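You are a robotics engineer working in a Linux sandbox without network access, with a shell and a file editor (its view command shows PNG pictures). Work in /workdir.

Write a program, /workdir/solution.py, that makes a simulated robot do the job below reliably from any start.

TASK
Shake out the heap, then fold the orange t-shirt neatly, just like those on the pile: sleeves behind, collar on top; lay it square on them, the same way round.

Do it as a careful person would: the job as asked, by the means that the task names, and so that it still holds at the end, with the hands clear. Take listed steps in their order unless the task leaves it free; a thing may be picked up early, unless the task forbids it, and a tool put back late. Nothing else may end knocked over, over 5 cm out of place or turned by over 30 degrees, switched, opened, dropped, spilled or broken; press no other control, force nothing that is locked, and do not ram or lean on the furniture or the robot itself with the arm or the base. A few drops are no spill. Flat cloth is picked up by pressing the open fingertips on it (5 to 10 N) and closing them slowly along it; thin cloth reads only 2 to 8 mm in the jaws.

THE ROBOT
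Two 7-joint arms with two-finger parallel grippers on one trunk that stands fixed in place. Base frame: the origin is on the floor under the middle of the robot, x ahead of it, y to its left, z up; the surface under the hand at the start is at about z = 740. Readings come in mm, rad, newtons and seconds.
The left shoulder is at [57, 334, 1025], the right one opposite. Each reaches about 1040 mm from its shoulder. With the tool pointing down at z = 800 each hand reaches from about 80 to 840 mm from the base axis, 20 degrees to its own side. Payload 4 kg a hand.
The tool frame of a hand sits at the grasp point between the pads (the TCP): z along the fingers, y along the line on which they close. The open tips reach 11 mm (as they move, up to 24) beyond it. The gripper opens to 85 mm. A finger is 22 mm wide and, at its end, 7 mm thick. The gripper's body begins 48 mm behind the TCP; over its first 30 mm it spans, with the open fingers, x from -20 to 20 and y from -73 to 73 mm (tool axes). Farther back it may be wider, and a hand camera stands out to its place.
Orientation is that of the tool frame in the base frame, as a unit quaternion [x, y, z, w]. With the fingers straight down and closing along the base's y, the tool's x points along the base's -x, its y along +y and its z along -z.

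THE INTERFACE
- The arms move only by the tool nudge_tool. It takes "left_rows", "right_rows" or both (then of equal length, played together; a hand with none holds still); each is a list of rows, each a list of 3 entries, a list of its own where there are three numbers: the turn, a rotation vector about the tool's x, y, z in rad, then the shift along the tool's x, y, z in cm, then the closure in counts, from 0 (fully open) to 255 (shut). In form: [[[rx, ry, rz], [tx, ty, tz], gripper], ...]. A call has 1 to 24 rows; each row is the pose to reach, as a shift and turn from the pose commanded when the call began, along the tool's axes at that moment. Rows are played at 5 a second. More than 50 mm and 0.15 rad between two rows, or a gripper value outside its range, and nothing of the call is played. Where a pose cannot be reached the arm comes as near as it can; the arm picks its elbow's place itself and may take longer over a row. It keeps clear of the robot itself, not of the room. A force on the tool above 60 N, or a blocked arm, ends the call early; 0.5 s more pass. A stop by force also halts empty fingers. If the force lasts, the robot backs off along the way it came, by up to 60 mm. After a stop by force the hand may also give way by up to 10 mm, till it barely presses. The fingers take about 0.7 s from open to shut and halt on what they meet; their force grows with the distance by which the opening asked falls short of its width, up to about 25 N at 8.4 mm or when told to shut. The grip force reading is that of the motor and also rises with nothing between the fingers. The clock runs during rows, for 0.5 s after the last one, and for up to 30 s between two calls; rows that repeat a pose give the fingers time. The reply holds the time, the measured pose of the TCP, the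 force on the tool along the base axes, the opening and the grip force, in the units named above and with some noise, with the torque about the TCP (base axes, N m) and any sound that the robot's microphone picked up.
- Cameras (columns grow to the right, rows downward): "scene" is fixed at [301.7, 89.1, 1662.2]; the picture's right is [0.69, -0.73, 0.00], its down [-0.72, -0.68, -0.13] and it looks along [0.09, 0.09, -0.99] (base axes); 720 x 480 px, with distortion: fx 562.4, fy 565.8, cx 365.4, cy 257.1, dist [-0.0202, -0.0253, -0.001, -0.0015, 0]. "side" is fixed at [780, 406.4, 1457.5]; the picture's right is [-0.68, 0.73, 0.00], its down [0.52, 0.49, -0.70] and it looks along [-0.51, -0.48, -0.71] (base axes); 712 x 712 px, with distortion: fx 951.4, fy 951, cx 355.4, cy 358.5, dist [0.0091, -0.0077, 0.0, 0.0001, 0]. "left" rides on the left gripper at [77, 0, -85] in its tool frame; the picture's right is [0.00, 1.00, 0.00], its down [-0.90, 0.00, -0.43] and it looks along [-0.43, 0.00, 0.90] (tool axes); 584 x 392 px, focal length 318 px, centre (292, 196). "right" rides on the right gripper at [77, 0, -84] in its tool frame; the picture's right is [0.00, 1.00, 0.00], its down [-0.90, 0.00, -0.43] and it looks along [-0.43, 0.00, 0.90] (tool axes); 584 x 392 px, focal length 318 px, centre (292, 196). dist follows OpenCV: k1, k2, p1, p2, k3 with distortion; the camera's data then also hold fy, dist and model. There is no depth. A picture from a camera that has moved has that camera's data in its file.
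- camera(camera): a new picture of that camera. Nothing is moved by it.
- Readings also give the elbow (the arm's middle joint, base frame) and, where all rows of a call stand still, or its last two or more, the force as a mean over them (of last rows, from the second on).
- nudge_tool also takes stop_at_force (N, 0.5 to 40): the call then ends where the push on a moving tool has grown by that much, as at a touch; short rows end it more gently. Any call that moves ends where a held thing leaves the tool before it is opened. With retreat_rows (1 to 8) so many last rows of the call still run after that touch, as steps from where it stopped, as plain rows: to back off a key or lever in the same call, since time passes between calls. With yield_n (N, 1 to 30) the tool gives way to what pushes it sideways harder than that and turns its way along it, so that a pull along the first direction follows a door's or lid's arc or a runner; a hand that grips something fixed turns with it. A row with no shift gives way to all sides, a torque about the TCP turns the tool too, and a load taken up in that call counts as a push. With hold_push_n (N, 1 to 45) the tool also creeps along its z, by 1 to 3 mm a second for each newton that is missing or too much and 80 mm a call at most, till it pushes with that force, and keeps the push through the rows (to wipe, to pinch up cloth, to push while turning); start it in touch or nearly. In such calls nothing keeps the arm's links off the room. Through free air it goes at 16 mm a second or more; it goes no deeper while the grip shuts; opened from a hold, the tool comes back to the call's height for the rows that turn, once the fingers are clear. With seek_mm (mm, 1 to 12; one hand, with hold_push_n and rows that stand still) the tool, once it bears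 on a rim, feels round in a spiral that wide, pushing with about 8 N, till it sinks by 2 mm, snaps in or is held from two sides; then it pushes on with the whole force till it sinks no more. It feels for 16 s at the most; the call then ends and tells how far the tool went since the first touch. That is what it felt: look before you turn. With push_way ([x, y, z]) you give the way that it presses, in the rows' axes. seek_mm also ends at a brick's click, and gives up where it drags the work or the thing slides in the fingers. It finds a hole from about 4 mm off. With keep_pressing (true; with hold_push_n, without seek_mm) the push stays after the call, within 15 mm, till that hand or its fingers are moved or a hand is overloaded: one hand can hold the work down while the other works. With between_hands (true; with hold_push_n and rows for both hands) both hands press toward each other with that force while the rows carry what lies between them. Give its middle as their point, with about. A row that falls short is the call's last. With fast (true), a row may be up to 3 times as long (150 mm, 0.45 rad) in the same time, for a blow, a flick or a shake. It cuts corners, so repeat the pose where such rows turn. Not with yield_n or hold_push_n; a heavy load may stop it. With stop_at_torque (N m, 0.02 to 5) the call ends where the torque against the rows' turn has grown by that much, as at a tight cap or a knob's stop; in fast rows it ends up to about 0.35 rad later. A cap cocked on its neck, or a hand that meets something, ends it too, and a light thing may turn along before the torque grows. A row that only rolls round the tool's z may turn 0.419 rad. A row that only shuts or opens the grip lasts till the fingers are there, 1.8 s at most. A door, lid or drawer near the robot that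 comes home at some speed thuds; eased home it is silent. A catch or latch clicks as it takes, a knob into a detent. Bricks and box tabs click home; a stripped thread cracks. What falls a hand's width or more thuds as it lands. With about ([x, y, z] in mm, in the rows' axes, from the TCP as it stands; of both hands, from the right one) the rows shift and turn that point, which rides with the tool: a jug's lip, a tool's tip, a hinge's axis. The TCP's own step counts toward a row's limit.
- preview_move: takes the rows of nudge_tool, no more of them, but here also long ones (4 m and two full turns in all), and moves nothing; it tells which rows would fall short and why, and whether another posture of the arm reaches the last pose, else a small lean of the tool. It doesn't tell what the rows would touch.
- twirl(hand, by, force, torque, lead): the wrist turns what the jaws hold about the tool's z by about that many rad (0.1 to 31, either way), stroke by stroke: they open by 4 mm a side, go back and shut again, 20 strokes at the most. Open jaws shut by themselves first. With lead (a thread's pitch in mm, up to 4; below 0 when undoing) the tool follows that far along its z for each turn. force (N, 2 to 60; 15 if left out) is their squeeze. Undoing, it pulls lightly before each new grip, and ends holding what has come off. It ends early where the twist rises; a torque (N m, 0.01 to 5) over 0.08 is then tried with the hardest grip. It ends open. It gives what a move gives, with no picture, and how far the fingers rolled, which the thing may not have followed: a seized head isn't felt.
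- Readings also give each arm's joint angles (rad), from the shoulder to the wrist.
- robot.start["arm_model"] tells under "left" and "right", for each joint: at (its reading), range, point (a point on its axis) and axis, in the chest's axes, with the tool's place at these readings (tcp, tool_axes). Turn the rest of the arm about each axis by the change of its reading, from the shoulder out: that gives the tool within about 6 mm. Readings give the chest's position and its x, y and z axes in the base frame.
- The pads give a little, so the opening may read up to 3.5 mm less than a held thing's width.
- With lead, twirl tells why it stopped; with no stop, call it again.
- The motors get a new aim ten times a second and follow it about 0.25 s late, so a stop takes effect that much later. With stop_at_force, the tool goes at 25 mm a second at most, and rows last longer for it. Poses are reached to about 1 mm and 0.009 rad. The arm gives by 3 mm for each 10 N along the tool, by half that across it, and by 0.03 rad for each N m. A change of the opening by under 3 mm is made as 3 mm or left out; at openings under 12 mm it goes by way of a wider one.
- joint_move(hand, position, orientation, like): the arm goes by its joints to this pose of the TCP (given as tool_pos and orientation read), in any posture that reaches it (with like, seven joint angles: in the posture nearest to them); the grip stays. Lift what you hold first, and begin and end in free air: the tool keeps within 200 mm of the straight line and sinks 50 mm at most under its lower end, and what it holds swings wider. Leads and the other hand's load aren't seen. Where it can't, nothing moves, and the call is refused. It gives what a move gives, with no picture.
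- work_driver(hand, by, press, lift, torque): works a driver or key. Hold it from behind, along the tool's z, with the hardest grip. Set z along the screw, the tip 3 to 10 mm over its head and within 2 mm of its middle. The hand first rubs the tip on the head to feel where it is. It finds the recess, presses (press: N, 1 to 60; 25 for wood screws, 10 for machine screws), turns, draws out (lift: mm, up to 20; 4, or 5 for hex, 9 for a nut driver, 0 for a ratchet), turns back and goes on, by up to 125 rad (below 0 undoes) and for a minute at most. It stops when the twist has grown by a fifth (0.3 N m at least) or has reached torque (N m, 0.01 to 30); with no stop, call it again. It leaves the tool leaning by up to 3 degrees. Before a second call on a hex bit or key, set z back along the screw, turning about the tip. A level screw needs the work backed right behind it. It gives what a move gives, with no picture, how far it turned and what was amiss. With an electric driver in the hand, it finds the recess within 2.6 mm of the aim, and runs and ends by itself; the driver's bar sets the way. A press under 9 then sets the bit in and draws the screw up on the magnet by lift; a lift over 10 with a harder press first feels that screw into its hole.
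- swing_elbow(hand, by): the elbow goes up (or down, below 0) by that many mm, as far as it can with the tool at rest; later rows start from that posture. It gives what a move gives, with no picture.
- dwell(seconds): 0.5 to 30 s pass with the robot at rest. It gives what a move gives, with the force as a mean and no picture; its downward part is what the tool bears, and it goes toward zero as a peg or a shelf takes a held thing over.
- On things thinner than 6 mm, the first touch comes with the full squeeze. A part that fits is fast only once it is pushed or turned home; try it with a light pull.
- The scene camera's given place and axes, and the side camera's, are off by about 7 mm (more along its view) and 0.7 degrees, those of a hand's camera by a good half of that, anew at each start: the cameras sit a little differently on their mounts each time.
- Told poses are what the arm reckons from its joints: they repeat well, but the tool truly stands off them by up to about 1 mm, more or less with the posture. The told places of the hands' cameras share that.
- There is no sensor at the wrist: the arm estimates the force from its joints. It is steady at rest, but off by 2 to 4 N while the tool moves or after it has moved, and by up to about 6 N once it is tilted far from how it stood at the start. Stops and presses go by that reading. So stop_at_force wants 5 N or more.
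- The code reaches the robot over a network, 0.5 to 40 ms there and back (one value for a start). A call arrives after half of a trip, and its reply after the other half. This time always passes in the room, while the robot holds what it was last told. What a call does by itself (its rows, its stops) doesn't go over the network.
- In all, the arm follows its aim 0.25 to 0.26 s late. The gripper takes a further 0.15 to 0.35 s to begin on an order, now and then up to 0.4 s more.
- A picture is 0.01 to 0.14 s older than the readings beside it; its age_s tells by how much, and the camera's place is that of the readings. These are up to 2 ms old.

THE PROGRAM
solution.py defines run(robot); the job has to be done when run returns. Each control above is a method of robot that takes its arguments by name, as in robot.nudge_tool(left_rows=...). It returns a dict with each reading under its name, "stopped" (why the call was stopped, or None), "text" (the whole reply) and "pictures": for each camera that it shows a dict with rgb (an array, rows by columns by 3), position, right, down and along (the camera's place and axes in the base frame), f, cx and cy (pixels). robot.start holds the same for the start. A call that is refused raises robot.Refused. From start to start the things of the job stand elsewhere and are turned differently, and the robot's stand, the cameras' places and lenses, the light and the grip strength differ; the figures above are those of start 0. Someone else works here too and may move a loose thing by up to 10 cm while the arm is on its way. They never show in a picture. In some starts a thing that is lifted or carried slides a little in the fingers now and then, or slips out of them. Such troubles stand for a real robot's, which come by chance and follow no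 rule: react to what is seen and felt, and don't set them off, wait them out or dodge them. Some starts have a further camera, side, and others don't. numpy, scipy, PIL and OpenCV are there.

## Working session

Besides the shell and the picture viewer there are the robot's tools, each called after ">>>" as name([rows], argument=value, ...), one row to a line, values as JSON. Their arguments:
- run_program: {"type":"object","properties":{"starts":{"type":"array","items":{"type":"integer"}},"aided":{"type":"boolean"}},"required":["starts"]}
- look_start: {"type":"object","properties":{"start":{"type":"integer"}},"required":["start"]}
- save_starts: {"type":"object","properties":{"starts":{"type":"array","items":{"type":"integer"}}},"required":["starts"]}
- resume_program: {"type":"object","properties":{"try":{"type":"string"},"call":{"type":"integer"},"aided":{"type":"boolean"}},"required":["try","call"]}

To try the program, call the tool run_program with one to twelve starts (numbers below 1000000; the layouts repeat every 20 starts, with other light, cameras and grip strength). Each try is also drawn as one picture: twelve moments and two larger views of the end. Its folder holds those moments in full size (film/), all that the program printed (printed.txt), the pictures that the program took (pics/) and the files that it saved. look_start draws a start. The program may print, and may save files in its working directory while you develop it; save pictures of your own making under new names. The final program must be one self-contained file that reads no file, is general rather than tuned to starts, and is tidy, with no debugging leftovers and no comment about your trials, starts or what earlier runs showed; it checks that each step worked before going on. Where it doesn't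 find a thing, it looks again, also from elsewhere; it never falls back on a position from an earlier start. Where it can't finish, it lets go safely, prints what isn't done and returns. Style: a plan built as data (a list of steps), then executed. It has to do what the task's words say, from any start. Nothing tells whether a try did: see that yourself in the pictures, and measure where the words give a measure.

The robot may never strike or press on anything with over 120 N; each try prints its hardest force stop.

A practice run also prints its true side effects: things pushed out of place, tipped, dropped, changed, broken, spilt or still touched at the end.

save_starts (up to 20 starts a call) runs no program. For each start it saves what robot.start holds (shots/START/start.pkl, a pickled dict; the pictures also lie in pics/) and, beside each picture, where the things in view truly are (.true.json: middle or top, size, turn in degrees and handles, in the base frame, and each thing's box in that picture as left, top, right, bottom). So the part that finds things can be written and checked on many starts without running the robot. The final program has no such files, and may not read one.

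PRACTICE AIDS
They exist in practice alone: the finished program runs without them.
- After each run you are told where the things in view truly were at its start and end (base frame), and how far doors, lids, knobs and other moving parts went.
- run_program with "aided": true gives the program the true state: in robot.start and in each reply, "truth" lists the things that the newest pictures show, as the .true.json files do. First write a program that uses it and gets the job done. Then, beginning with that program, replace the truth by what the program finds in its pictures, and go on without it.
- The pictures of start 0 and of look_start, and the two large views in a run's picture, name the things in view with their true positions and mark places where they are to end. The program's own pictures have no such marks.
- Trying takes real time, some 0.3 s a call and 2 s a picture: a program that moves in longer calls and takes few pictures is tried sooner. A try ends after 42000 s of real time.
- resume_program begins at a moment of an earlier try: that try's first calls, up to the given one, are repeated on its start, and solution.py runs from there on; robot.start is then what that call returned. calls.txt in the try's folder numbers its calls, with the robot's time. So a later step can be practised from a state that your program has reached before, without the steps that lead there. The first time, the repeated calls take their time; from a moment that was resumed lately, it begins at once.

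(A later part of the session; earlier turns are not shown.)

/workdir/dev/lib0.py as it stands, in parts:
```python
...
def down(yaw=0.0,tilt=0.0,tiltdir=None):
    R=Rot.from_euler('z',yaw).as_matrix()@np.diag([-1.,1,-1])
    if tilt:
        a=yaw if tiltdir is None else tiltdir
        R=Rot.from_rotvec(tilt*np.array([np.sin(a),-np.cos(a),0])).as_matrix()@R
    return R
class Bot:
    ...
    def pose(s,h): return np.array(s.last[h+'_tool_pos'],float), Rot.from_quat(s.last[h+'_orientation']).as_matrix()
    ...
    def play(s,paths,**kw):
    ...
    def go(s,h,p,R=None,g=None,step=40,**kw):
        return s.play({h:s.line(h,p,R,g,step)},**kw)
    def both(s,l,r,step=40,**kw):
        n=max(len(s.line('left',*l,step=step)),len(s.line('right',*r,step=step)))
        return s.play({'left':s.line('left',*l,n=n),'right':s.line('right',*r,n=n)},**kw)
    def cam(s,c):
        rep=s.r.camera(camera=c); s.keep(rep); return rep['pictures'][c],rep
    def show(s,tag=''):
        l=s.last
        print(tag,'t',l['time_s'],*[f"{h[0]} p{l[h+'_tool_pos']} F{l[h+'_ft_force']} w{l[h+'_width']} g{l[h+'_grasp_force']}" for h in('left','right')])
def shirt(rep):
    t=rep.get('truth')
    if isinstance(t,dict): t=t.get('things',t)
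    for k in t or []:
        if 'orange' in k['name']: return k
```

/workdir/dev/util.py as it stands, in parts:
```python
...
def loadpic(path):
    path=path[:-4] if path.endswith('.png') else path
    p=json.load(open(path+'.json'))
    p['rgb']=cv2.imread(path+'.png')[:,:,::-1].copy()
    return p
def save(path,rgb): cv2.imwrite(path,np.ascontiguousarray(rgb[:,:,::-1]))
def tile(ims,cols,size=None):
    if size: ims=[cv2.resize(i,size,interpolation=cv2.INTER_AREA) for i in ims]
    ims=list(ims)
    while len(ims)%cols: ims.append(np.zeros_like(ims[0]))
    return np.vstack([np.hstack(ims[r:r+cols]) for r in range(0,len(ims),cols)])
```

```bash
cd /workdir; ls -R runs/002_start0; cat runs/002_start0/calls.txt; head -c 3000 runs/002_start0/printed.txt
```

```text
runs/002_start0:
calls.txt
film
film.png
pics
printed.txt
solution.py

runs/002_start0/film:
00_0s.png
01_0s.png
02_8s.png
03_8s.png
04_8s.png
05_8s.png
06_11s.png
07_11s.png
08_11s.png
09_11s.png
10_11s.png
11_11s.png

runs/002_start0/pics:
000_left.json
000_left.png
000_right.json
000_right.png
000_scene.json
000_scene.png
000_side.json
000_side.png
002_right.json
002_right.png
004_side.json
004_side.png
008_side.json
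008_side.png
009_scene.json
009_scene.png
010_right.json
010_right.png
1 2.3 s nudge_tool
2 2.3 s camera
3 4.1 s nudge_tool
4 4.1 s camera
5 7.7 s nudge_tool
6 11.3 s nudge_tool
7 11.3 s camera
8 11.3 s camera
9 11.3 s camera
<class '__main__.Robot'> ['Refused', 'start']
{'name': 'small orange t-shirt', 'centre': [448.0, 87.0, 772.0], 'corners': [[353.0, 140.0, 742.0], [510.0, -18.0, 743.0], [544.0, 28.0, 744.0], [411.0, 209.0, 748.0]], 'top_z': 851.0, 'own_corners': [[527.0, 85.0, 741.0], [454.0, 83.0, 741.0], [408.0, 190.0, 741.0], [496.0, 6.0, 741.0]], 'lies_open': 0.2, 'neck': [366.0, 118.0, 745.0]}
time_s: 2.3
left_tool_pos: [399.9, 379.5, 1099.9]
left_orientation: [-0.001, 1.0, 0.0, 0.0]
left_ft_force: [-0.5, 1.6, 0.5]
left_torque: [-0.27, -0.15, -0.07]
left_width: 85.1
left_grasp_force: 0.0
left_joint angles: [-1.138, 0.679, -1.838, 1.581, 0.66, 1.728, 2.492]
left_elbow: [156.0, 571.0, 1355.9]
right_tool_pos: [448.4, 59.1, 1000.7]
right_orientation: [0.0, 1.0, 0.0, 0.0]
right_ft_force: [-1.2, 0.5, 0.6]
right_torque: [-0.08, -0.16, -0.04]
right_width: 85.1
right_grasp_force: 0.1
right_joint angles: [0.586, 0.646, -0.391, 1.138, 0.234, 1.401, 2.197]
right_elbow: [273.1, -195.9, 1361.9]
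left joints allow a turn about the tool's z of: [0.873, -6.283]
right joints allow a turn about the tool's z of: [5.934, -1.222]
chest position: [-0.2, 0.0, 1024.9]
chest axes: [[1.0, 0.0, 0.0], [0.0, 1.0, 0.0], [0.0, 0.0, 1.0]]
['stopped', 'text', 'time_s', 'left_tool_pos', 'left_orientation', 'left_ft_force', 'left_torque', 'left_width', 'left_grasp_force', 'left_joint angles', 'left_elbow', 'right_tool_pos', 'right_orientation', 'right_ft_force', 'right_torque', 'right_width', 'right_grasp_force', 'right_joint angles', 'right_elbow', "left joints allow a turn about the tool's z of", "right joints allow a turn about the tool's z of", 'chest position', 'chest axes', 'truth', 'pictures'] []
real 2.607285737991333
taken
real 3.073225259780884
down t 4.1 l p[399.8, 379.6, 1099.9] F[-0.1, 1.4, 0.1] w85.1 g0.0 r p[460.2, 86.8, 799.7] F[-0.7, 0.7, 0.8] w85.1 g0.2
real 8.332343578338623
shut t 7.7 l p[399.9, 379.6, 1099.9] F[-0.1, 1.4, 0.2] w85.1 g0.1 r p[459.6, 88.2, 800.0] F[-0.6, -1.1, 1.1] w10.3 g6.2
time_s: 7.7
left_tool_pos: [399.9, 379.6, 1099.9]
left_orientation: [-0.001, 1.0, 0.0, 0.0]
left_ft_force: [-0.1, 1.4, 0.2]
left_torque: [-0.24, -0.08, 0.02]
left_width: 85.1
left_grasp_force: 0.1
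left_joint angles: [-1.14, 0.679, -1.838, 1.581, 0.66, 1.728, 2.492]
left_elbow: [156.0, 571.0, 1355.9]
right_tool_pos: [459.6, 88.2, 800.0]
right_orientation: [0.001, 1.0, 0.001, 0.003]
right_ft_force: [-0.6, -1.1, 1.1]
right_torque: [0.22, -0.04, 0.05]
right_width: 10.3
right_grasp_force: 6.2
right_joint angles: [0.641, 0.906, -0.323, 1.318, 0.312, 0.963, 2.114]
right_elbow: [327.9, -138.0, 1286.1]
right joints allow a turn about the tool's z of: [6.109, -1.396]
chest position: [-0.2, 0.0, 1024.9]
chest axes: [[1.0, 0.0, 0.0], [0.0, 1.0, 0.0], [0.0, 0.0, 1.0]]
real 49.55620312690735
up t 11.3 l p[399.9, 379.6, 1099.8] F[-0.1, 1.0, -0.1] w85.1 g0.2 r p[460.8, 37.2, 1187.7] F[-1.1, -0.1, -2.0] w8.4 g18.6
real 99.95297718048096
{'name': 'small orange t-shirt', 'centre': [459.0, 34.0, 1114.0], 'c
```

View /workdir/runs/002_start0/film.png

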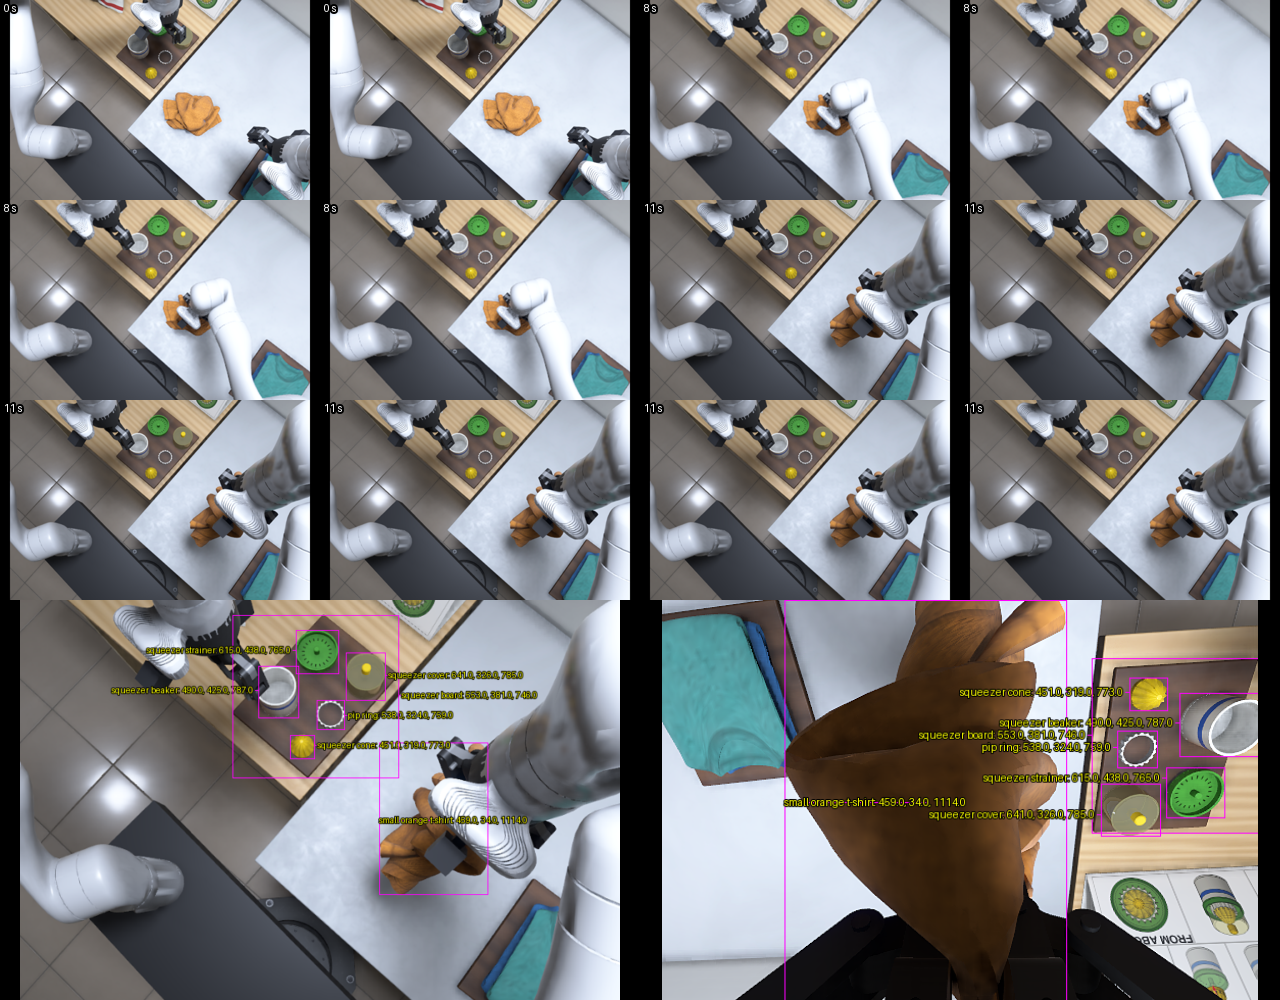

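```bash
cd /workdir; python3 -c "
import sys; sys.path.insert(0,'dev')
from util import *
d='runs/002_start0/pics/'
a=[loadpic(d+n)['rgb'] for n in ['002_right','004_side','008_side']]
a[0]=cv2.resize(a[0],(1060,712))
save('view/a.png',np.hstack(a))
"
```

```text
(no output)
```

View /workdir/view/a.png

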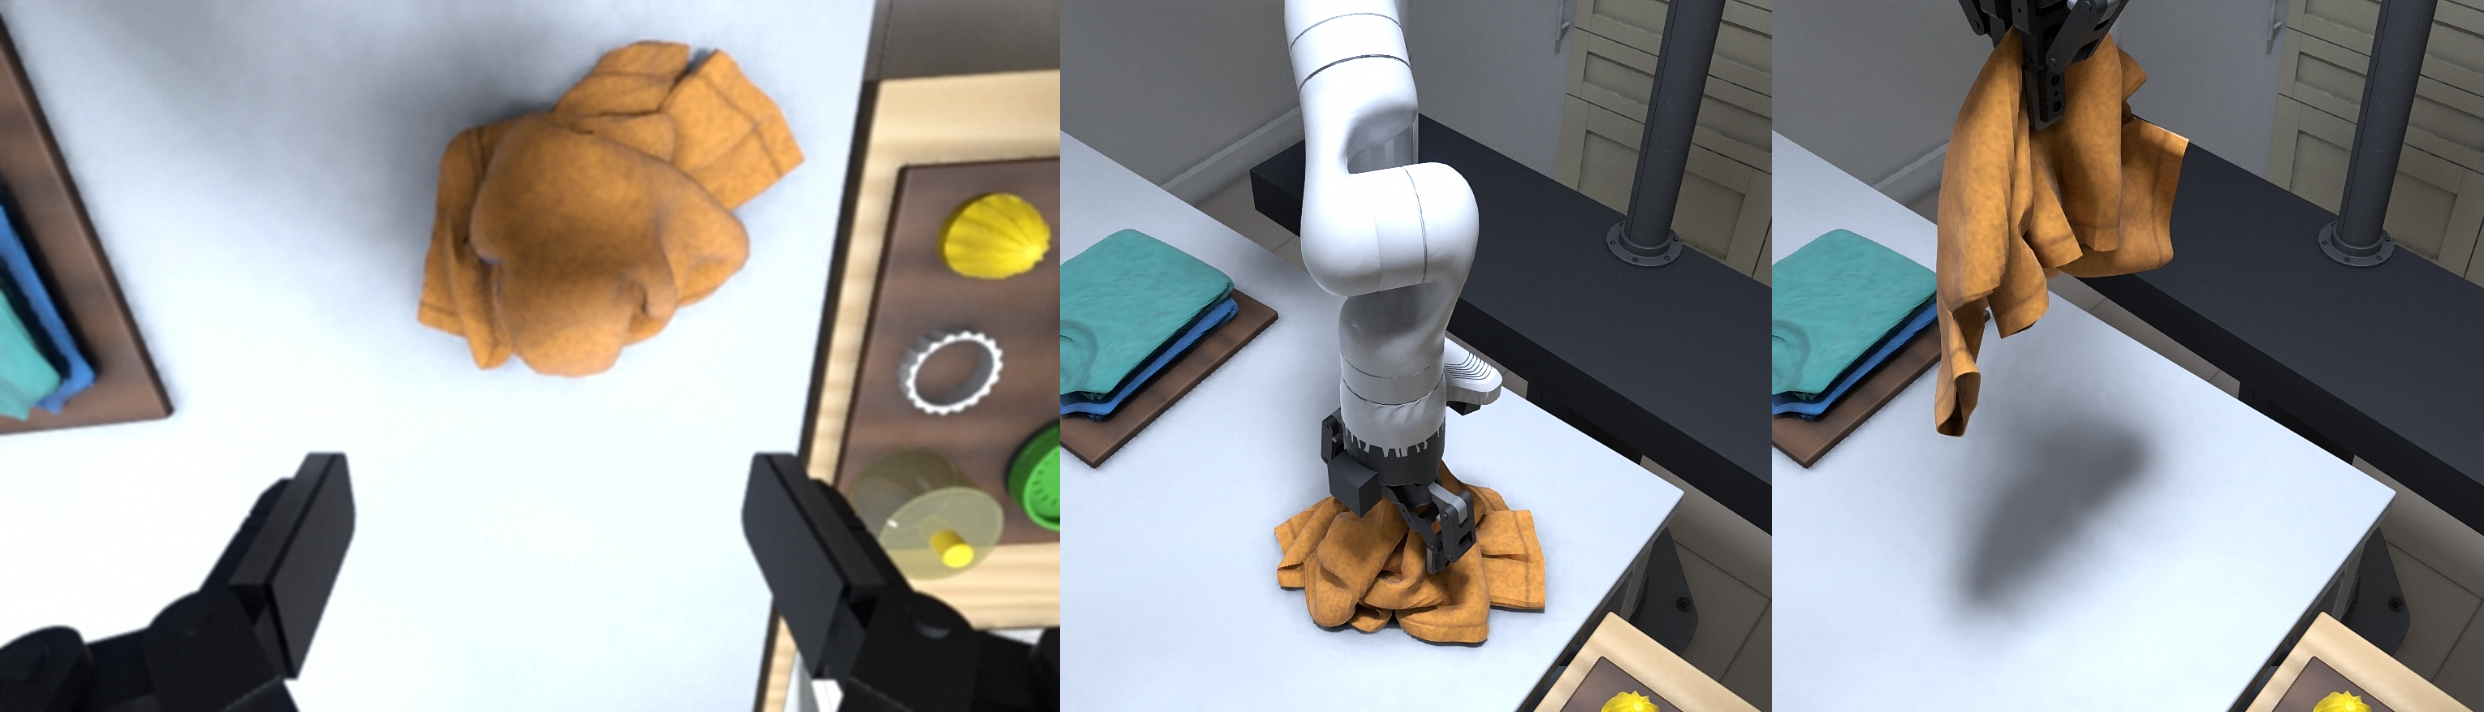

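```bash
cd /workdir; cat > dev/layouts.py <<'EOF'
import sys; sys.path.insert(0,'/workdir/dev')
from util import *
def things(i):
    T={}
    for f in glob.glob(f'/workdir/shots/{i}/pics/*.true.json'):
        for t in json.load(open(f))['things']: T[t['name']]=t
    return T
if __name__=='__main__':
  for i in range(20):
    T=things(i)
    sb=T.get('squeezer board'); lf=T.get('citrus squeezer leaflet')
    if not sb: print(i,'none',list(T)); continue
    a=np.radians(sb['yaw']); u=np.array([np.cos(a),np.sin(a)]); v=np.array([-u[1],u[0]])
    o=np.array(sb['centre'][:2])+u*160-v*315
    f=lambda p: np.round([(np.array(p[:2])-o)@u,(np.array(p[:2])-o)@v]).astype(int)
    s=T['small orange t-shirt']; pl=T.get('folded teal t-shirt')
    d=np.array(s['own_corners'][3])-s['own_corners'][2]
    print(i,'yaw',sb['yaw']+90,'corner',o.round(),'L',f([57,334]),'R',f([57,-334]),'heap',f(s['centre']),round(np.degrees(np.arctan2(d[:2]@v,d[:2]@u))),'pile',(f(pl['centre']),pl['yaw']-sb['yaw']) if pl else None,'leaf',f(lf['centre']) if lf else None)
EOF
python3 dev/layouts.py
```

```text
0 yaw 3.0 corner [247. 205.] L [-139 -183] R [ 528 -218] heap [128 195] 23 pile (array([543, 186]), 5.0) leaf [-266  658]
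1 none ['small orange t-shirt', 'squeezer cone', 'squeezer beaker', 'pip ring']
2 yaw 7.0 corner [428. 290.] L [ -89 -363] R [ 574 -444] heap [174 203] 32 pile (array([540, 200]), -30.0) leaf None
3 yaw -1.0 corner [356. 257.] L [ -72 -301] R [ 596 -289] heap [129 251] 54 pile (array([547, 202]), 23.0) leaf None
4 yaw 0.0 corner [298. 358.] L [  24 -241] R [ 692 -241] heap [122 203] 22 pile (array([632, 194]), -15.0) leaf None
5 none ['small orange t-shirt', 'squeezer cone', 'pip ring']
6 none ['small orange t-shirt', 'folded teal t-shirt', 'folded blue t-shirt']
7 yaw -1.0 corner [ 216. -195.] L [-527 -168] R [ 141 -157] heap [187 179] 5 pile (array([545, 154]), 1.0) leaf None
8 none ['small orange t-shirt', 'squeezer cone', 'squeezer beaker', 'pip ring']
9 yaw 3.0 corner [ 342. -242.] L [-590 -254] R [  77 -289] heap [148 176] 42 pile None leaf None
10 yaw -6.0 corner [380. 121.] L [-178 -344] R [ 486 -274] heap [212 215] 23 pile (array([568, 178]), 4.0) leaf None
11 yaw -5.0 corner [281. 245.] L [ -69 -231] R [ 596 -173] heap [174 141] 32 pile (array([626, 158]), -14.0) leaf None
12 yaw 0.0 corner [224. 524.] L [ 190 -167] R [ 858 -167] heap [129 171] 22 pile (array([565, 197]), 10.0) leaf None
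13 yaw 0.0 corner [296. 148.] L [-186 -239] R [ 482 -239] heap [123 173] 45 pile (array([624, 180]), 8.0) leaf None
14 yaw -6.0 corner [ 370. -253.] L [-551 -373] R [ 113 -303] heap [189 221] 41 pile None leaf None
15 none ['small orange t-shirt', 'folded teal t-shirt', 'folded blue t-shirt', 'linen board']
16 none ['small orange t-shirt', 'folded teal t-shirt', 'folded blue t-shirt', 'linen board']
17 none ['small orange t-shirt', 'folded teal t-shirt']
18 none ['small orange t-shirt', 'squeezer cone', 'pip ring']
19 yaw -4.0 corner [459. 250.] L [ -55 -406] R [ 611 -360] heap [153 166] 28 pile (array([606, 141]), 11.0) leaf None
```

```bash
cd /workdir; cat >> dev/lib0.py <<'EOF'
def ext(w): 
    s=(w/2-5)/57.15; return 24.3-57.15*(1-np.sqrt(1-s*s))
def cnt(w): return int(round(np.clip(255*(1-w/85.),0,255)))
class Clock:
    def __init__(s): s.t=time.time()
    def __call__(s):
        t=time.time(); d=t-s.t; s.t=t; return f'[real {d:.0f}]'
def snap(b,*cams):
    for c in cams: p,rep=b.cam(c)
    k=shirt(rep)
    if k: print('   truth',k['own_corners'],'neck',k['neck'],'open',k['lies_open'],'top',k['top_z'])
    return k
EOF
cat > dev/e2.py <<'EOF'
def run(robot):
    b=Bot(robot); ck=Clock(); print('wall',time.time())
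    k=shirt(robot.start); A=np.array(k['own_corners'][2]); B=np.array(k['own_corners'][3]); c=np.array(k['centre'])
    two=abs(c[0]-448)<3
    def at(P,z): return [P[0],P[1],z]
    g=cnt(45)
    if two:
        RL=down(np.radians(-50)); RR=down(np.radians(20))
        b.both((at(A,900),RL,g),(at(B,900),RR,g)); b.show(ck()); snap(b,'left','right')
        b.both((at(A,766),RL,g),(at(B,766),RR,g)); b.show(ck())
        pl,_=b.pose('left'); pr,_=b.pose('right')
        gs=[g,g,g]+list(np.linspace(g,255,8))+[255]*2
        rep=b.play({'left':[(pl,RL,x) for x in gs],'right':[(pr,RR,x) for x in gs]},hold_push_n=7); b.show(ck()); print(rep['text'][:600])
        snap(b,'left','right','side')
        b.both(([480,170,1150],down(0)),([480,-130,1150],down(0))); b.show(ck()); snap(b,'side','left')
        b.both(([480,230,1150],down(0)),([480,-190,1150],down(0)),step=20); b.show(ck()); snap(b,'side','left')
    else:
        RL=down(np.radians(-20))
        b.both((at(A,900),RL,g),([450,-350,1050],down(0))); b.show(ck()); snap(b,'left')
        b.go('left',at(A,766),RL,g); b.show(ck())
        pl,_=b.pose('left')
        gs=[g,g,g]+list(np.linspace(g,255,8))+[255]*2
        rep=b.play({'left':[(pl,RL,x) for x in gs]},hold_push_n=7); b.show(ck()); print(rep['text'][:600])
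        snap(b,'left')
        b.go('left',at(A,1000)); b.show(ck())
        b.both(([520,100,1380],down(np.radians(-20),1.3)),([450,-350,1050],down(np.radians(80),0.9))); b.show(ck()); snap(b,'side','right','scene')
    print('wall',time.time())
EOF
cat dev/lib0.py dev/e2.py > solution.py
```

```text
(no output)
```

>>> run_program(starts=[0,13], aided=true)

```text
start 0: the program ran to its end; ended at 17 s after 14 calls; force stops 0; side effects: small tee is still touched; picture: runs/003_start0/film.png
truly, at the start (base frame, mm): small orange t-shirt middle [448.0, 87.0, 772.0], its own corners (two of the hem, then the upper outer ends) [[527.0, 85.0, 741.0], [454.0, 83.0, 741.0], [408.0, 190.0, 741.0], [496.0, 6.0, 741.0]], the middle of its top edge [366.0, 118.0, 745.0], 20% lying open; squeezer cover middle [641.0, 326.0, 785.0], turned -87.0 degrees; pip ring middle [538.0, 324.0, 759.0], turned -87.0 degrees; squeezer cone middle [451.0, 319.0, 773.0], turned -87.0 degrees; squeezer beaker middle [490.0, 425.0, 787.0], turned -87.0 degrees; squeezer board middle [553.0, 381.0, 746.0], turned -87.0 degrees; squeezer strainer middle [615.0, 438.0, 765.0], turned -87.0 degrees; folded teal t-shirt middle [461.0, -328.0, 783.0], turned -82.0 degrees; folded blue t-shirt middle [472.0, -320.0, 762.0], turned -85.0 degrees; linen board middle [465.0, -322.0, 746.0], turned -84.0 degrees; citrus squeezer leaflet middle [890.0, 505.0, 873.0], turned -87.0 degrees
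truly, at the end (base frame, mm): small orange t-shirt middle [499.0, 280.0, 897.0], its own corners (two of the hem, then the upper outer ends) [[516.0, 255.0, 741.0], [584.0, 324.0, 850.0], [475.0, 230.0, 1131.0], [463.0, 227.0, 741.0]], the middle of its top edge [489.0, 346.0, 934.0], 15% lying open; folded teal t-shirt middle [461.0, -328.0, 783.0], turned -82.0 degrees; squeezer cone middle [451.0, 319.0, 773.0], turned -87.0 degrees; squeezer cover middle [641.0, 326.0, 785.0], turned -87.0 degrees; folded blue t-shirt middle [472.0, -320.0, 762.0], turned -85.0 degrees; squeezer beaker middle [490.0, 425.0, 787.0], turned -87.0 degrees; linen board middle [465.0, -322.0, 746.0], turned -84.0 degrees; squeezer board middle [553.0, 381.0, 746.0], turned -87.0 degrees
wall 1798977015.4377232
[real 2] t 2.3 l p[406.9, 189.7, 900.3] F[1.5, 1.0, 1.3] w45.1 g0.1 r p[495.6, 6.1, 899.6] F[-1.0, 1.3, 0.5] w45.1 g0.0
   truth [[527.0, 85.0, 741.0], [454.0, 83.0, 741.0], [408.0, 190.0, 741.0], [496.0, 6.0, 741.0]] neck [366.0, 118.0, 745.0] open 0.2 top 851.0
[real 9] t 3.7 l p[408.4, 189.6, 765.6] F[2.5, -0.7, 2.2] w45.1 g0.7 r p[497.1, 5.7, 766.4] F[-0.8, -0.7, 1.8] w45.1 g0.2
[real 151] t 12.2 l p[408.1, 188.6, 767.0] F[1.3, -1.0, 7.0] w7.3 g4.2 r p[497.0, 7.6, 767.9] F[-0.4, 1.6, 6.8] w7.9 g5.6
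time_s: 12.2
left_tool_pos: [408.1, 188.6, 767.0]
left_orientation: [0.421, 0.907, 0.003, 0.002]
left_ft_force: [1.3, -1.0, 7.0]
left_mean force: [1.25, -1.1, 7.05]
left_torque: [0.01, 0.4, -0.13]
left_width: 7.3
left_grasp_force: 4.2
left_joint angles: [-0.374, 1.176, -1.319, 2.07, 1.33, 1.178, 2.412]
left_elbow: [415.9, 480.0, 1192.0]
right_tool_pos: [497.0, 7.6, 767.9]
right_orientation: [-0.171, 0.985, 0.004, 0.003]
right_ft_force: [-0.4, 1.6, 6.8]
right_mean force: [-1.16, 0.92, 6.99]
right_torque: [-0.02, -0.08, 0.05]
right_width: 7.9
right_grasp_force: 5.6
right_joint angles: [0.454, 0.
   truth [[528.0, 85.0, 741.0], [455.0, 84.0, 741.0], [406.0, 192.0, 748.0], [495.0, 6.0, 742.0]] neck [366.0, 119.0, 745.0] open 0.2 top 832.0
[real 55] t 15.8 l p[481.5, 171.8, 1146.7] F[0.0, -0.1, -0.1] w4.0 g24.3 r p[481.1, -128.8, 1146.9] F[-1.2, 0.2, 0.1] w7.7 g4.8
   truth [[487.0, -167.0, 867.0], [510.0, 126.0, 827.0], [477.0, 172.0, 1128.0], [479.0, -130.0, 1120.0]] neck [477.0, 18.0, 997.0] open 0.21 top 1143.0
stopped stopped in row 4 (right hand): the held thing left the tool; the commanded pose is now the measured one
[real 23] t 17.4 l p[479.9, 230.2, 1149.9] F[1.7, 0.2, 1.1] w4.0 g25.2 r p[479.9, -191.0, 1149.8] F[-0.9, -0.3, -0.8] w0.0 g4.6
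   truth [[516.0, 255.0, 741.0], [588.0, 327.0, 852.0], [475.0, 230.0, 1131.0], [464.0, 227.0, 741.0]] neck [490.0, 346.0, 933.0] open 0.14 top 1146.0
wall 1798977257.7379513

start 13: the program ran to its end; ended at 19 s after 10 calls; force stops 0; side effects: small tee is still touched; picture: runs/003_start13/film.png
truly, at the start (base frame, mm): small orange t-shirt middle [469.0, 25.0, 772.0], its own corners (two of the hem, then the upper outer ends) [[545.0, 49.0, 741.0], [477.0, 23.0, 741.0], [397.0, 108.0, 741.0], [542.0, -36.0, 741.0]], the middle of its top edge [382.0, 26.0, 745.0], 20% lying open; squeezer cone middle [506.0, 251.0, 773.0], turned -90.0 degrees; pip ring middle [593.0, 252.0, 759.0], turned -90.0 degrees; squeezer beaker middle [550.0, 356.0, 787.0], turned -90.0 degrees; folded teal t-shirt middle [476.0, -476.0, 783.0], turned -82.0 degrees; folded blue t-shirt middle [488.0, -466.0, 762.0], turned -85.0 degrees; squeezer cover middle [696.0, 249.0, 785.0], turned -90.0 degrees; squeezer board middle [611.0, 308.0, 746.0], turned -90.0 degrees; linen board middle [481.0, -471.0, 746.0], turned -83.0 degrees; squeezer strainer middle [675.0, 362.0, 765.0], turned -90.0 degrees
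truly, at the end (base frame, mm): small orange t-shirt middle [531.0, 89.0, 1048.0], its own corners (two of the hem, then the upper outer ends) [[474.0, 84.0, 829.0], [510.0, 53.0, 982.0], [535.0, 99.0, 1309.0], [562.0, 59.0, 852.0]], the middle of its top edge [473.0, 85.0, 1083.0], 9% lying open; folded teal t-shirt middle [476.0, -476.0, 783.0], turned -82.0 degrees; folded blue t-shirt middle [488.0, -466.0, 762.0], turned -85.0 degrees; linen board middle [481.0, -471.0, 746.0], turned -83.0 degrees
wall 1798977014.0331511
[real 4] t 2.4 l p[397.7, 108.7, 901.1] F[1.0, 1.0, 0.7] w45.1 g0.1 r p[451.1, -349.1, 1049.6] F[-0.2, -0.3, -0.3] w85.1 g0.0
   truth [[545.0, 49.0, 741.0], [477.0, 23.0, 741.0], [397.0, 108.0, 741.0], [542.0, -36.0, 741.0]] neck [382.0, 26.0, 745.0] open 0.2 top 851.0
[real 14] t 4.5 l p[397.1, 108.3, 765.4] F[0.5, 1.0, 2.7] w45.1 g0.0 r p[451.0, -349.0, 1049.6] F[-0.3, -0.3, 0.0] w85.1 g0.1
[real 104] t 13.6 l p[396.8, 107.2, 766.8] F[-1.0, -0.2, 6.9] w5.5 g4.1 r p[451.0, -349.0, 1049.6] F[-0.4, -0.4, 0.0] w85.1 g0.0
time_s: 13.6
left_tool_pos: [396.8, 107.2, 766.8]
left_orientation: [0.175, 0.984, -0.001, 0.002]
left_ft_force: [-1.0, -0.2, 6.9]
left_mean force: [-0.77, 0.1, 7.14]
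left_torque: [-0.15, 0.2, -0.03]
left_width: 5.5
left_grasp_force: 4.1
left_joint angles: [0.227, 0.74, -0.513, 1.991, 0.656, 0.571, 2.3]
left_elbow: [334.9, 273.1, 1337.9]
right_tool_pos: [451.0, -349.0, 1049.6]
right_orientation: [0.0, 1.0, 0.001, 0.001]
right_ft_force: [-0.4, -0.4, 0.0]
right_mean force: [-0.39, -0.45, -0.04]
right_torque: [0.08, -0.16, -0.13]
right_width: 85.1
right_grasp_force: 0.0
right_joint angles: [-0.85
   truth [[545.0, 49.0, 741.0], [475.0, 26.0, 741.0], [405.0, 107.0, 741.0], [542.0, -36.0, 741.0]] neck [381.0, 29.0, 745.0] open 0.2 top 849.0
[real 21] t 15.4 l p[397.0, 108.7, 998.1] F[0.5, 0.3, -0.7] w5.2 g3.3 r p[451.1, -349.0, 1049.6] F[-0.3, -0.4, -0.2] w85.1 g0.1
[real 29] t 18.5 l p[504.7, 100.6, 1324.2] F[0.5, -2.2, -1.1] w5.2 g2.2 r p[450.1, -349.0, 1050.2] F[-3.6, -2.4, 2.7] w85.1 g0.1
   truth [[474.0, 85.0, 830.0], [509.0, 54.0, 982.0], [535.0, 99.0, 1309.0], [562.0, 58.0, 852.0]] neck [473.0, 85.0, 1083.0] open 0.09 top 1325.0
wall 1798977188.1676202
```

```bash
cd /workdir; ls runs; for d in $(ls -d runs/* | tail -2); do cat $d/printed.txt | cut -c1-260; ls $d/pics | grep png; done
```

```text
002_start0
003_start0
003_start13
wall 1798977015.4377232
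[real 2] t 2.3 l p[406.9, 189.7, 900.3] F[1.5, 1.0, 1.3] w45.1 g0.1 r p[495.6, 6.1, 899.6] F[-1.0, 1.3, 0.5] w45.1 g0.0
   truth [[527.0, 85.0, 741.0], [454.0, 83.0, 741.0], [408.0, 190.0, 741.0], [496.0, 6.0, 741.0]] neck [366.0, 118.0, 745.0] open 0.2 top 851.0
[real 9] t 3.7 l p[408.4, 189.6, 765.6] F[2.5, -0.7, 2.2] w45.1 g0.7 r p[497.1, 5.7, 766.4] F[-0.8, -0.7, 1.8] w45.1 g0.2
[real 151] t 12.2 l p[408.1, 188.6, 767.0] F[1.3, -1.0, 7.0] w7.3 g4.2 r p[497.0, 7.6, 767.9] F[-0.4, 1.6, 6.8] w7.9 g5.6
time_s: 12.2
left_tool_pos: [408.1, 188.6, 767.0]
left_orientation: [0.421, 0.907, 0.003, 0.002]
left_ft_force: [1.3, -1.0, 7.0]
left_mean force: [1.25, -1.1, 7.05]
left_torque: [0.01, 0.4, -0.13]
left_width: 7.3
left_grasp_force: 4.2
left_joint angles: [-0.374, 1.176, -1.319, 2.07, 1.33, 1.178, 2.412]
left_elbow: [415.9, 480.0, 1192.0]
right_tool_pos: [497.0, 7.6, 767.9]
right_orientation: [-0.171, 0.985, 0.004, 0.003]
right_ft_force: [-0.4, 1.6, 6.8]
right_mean force: [-1.16, 0.92, 6.99]
right_torque: [-0.02, -0.08, 0.05]
right_width: 7.9
right_grasp_force: 5.6
right_joint angles: [0.454, 0.
   truth [[528.0, 85.0, 741.0], [455.0, 84.0, 741.0], [406.0, 192.0, 748.0], [495.0, 6.0, 742.0]] neck [366.0, 119.0, 745.0] open 0.2 top 832.0
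[real 55] t 15.8 l p[481.5, 171.8, 1146.7] F[0.0, -0.1, -0.1] w4.0 g24.3 r p[481.1, -128.8, 1146.9] F[-1.2, 0.2, 0.1] w7.7 g4.8
   truth [[487.0, -167.0, 867.0], [510.0, 126.0, 827.0], [477.0, 172.0, 1128.0], [479.0, -130.0, 1120.0]] neck [477.0, 18.0, 997.0] open 0.21 top 1143.0
stopped stopped in row 4 (right hand): the held thing left the tool; the commanded pose is now the measured one
[real 23] t 17.4 l p[479.9, 230.2, 1149.9] F[1.7, 0.2, 1.1] w4.0 g25.2 r p[479.9, -191.0, 1149.8] F[-0.9, -0.3, -0.8] w0.0 g4.6
   truth [[516.0, 255.0, 741.0], [588.0, 327.0, 852.0], [475.0, 230.0, 1131.0], [464.0, 227.0, 741.0]] neck [490.0, 346.0, 933.0] open 0.14 top 1146.0
wall 1798977257.7379513
000_left.png
000_right.png
000_scene.png
000_side.png
002_left.png
003_right.png
007_left.png
008_right.png
009_side.png
011_side.png
012_left.png
015_side.png
016_left.png
wall 1798977014.0331511
[real 4] t 2.4 l p[397.7, 108.7, 901.1] F[1.0, 1.0, 0.7] w45.1 g0.1 r p[451.1, -349.1, 1049.6] F[-0.2, -0.3, -0.3] w85.1 g0.0
   truth [[545.0, 49.0, 741.0], [477.0, 23.0, 741.0], [397.0, 108.0, 741.0], [542.0, -36.0, 741.0]] neck [382.0, 26.0, 745.0] open 0.2 top 851.0
[real 14] t 4.5 l p[397.1, 108.3, 765.4] F[0.5, 1.0, 2.7] w45.1 g0.0 r p[451.0, -349.0, 1049.6] F[-0.3, -0.3, 0.0] w85.1 g0.1
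[real 104] t 13.6 l p[396.8, 107.2, 766.8] F[-1.0, -0.2, 6.9] w5.5 g4.1 r p[451.0, -349.0, 1049.6] F[-0.4, -0.4, 0.0] w85.1 g0.0
time_s: 13.6
left_tool_pos: [396.8, 107.2, 766.8]
left_orientation: [0.175, 0.984, -0.001, 0.002]
left_ft_force: [-1.0, -0.2, 6.9]
left_mean force: [-0.77, 0.1, 7.14]
left_torque: [-0.15, 0.2, -0.03]
left_width: 5.5
left_grasp_force: 4.1
left_joint angles: [0.227, 0.74, -0.513, 1.991, 0.656, 0.571, 2.3]
left_elbow: [334.9, 273.1, 1337.9]
right_tool_pos: [451.0, -349.0, 1049.6]
right_orientation: [0.0, 1.0, 0.001, 0.001]
right_ft_force: [-0.4, -0.4, 0.0]
right_mean force: [-0.39, -0.45, -0.04]
right_torque: [0.08, -0.16, -0.13]
right_width: 85.1
right_grasp_force: 0.0
right_joint angles: [-0.85
   truth [[545.0, 49.0, 741.0], [475.0, 26.0, 741.0], [405.0, 107.0, 741.0], [542.0, -36.0, 741.0]] neck [381.0, 29.0, 745.0] open 0.2 top 849.0
[real 21] t 15.4 l p[397.0, 108.7, 998.1] F[0.5, 0.3, -0.7] w5.2 g3.3 r p[451.1, -349.0, 1049.6] F[-0.3, -0.4, -0.2] w85.1 g0.1
[real 29] t 18.5 l p[504.7, 100.6, 1324.2] F[0.5, -2.2, -1.1] w5.2 g2.2 r p[450.1, -349.0, 1050.2] F[-3.6, -2.4, 2.7] w85.1 g0.1
   truth [[474.0, 85.0, 830.0], [509.0, 54.0, 982.0], [535.0, 99.0, 1309.0], [562.0, 58.0, 852.0]] neck [473.0, 85.0, 1083.0] open 0.09 top 1325.0
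wall 1798977188.1676202
000_left.png
000_right.png
000_scene.png
000_side.png
002_left.png
006_left.png
009_side.png
010_right.png
011_scene.png
```

```bash
cd /workdir; python3 -c "
import sys; sys.path.insert(0,'dev')
from util import *
d='runs/003_start0/pics/'; e='runs/003_start13/pics/'
a=[loadpic(d+n)['rgb'] for n in ['002_left','003_right','007_left','008_right','009_side','011_side','012_left','015_side']]+[loadpic(e+n)['rgb'] for n in ['006_left','009_side','010_right','011_scene']]
save('view/a.png',tile(a,4,(500,400)))
"
```

```text
(no output)
```

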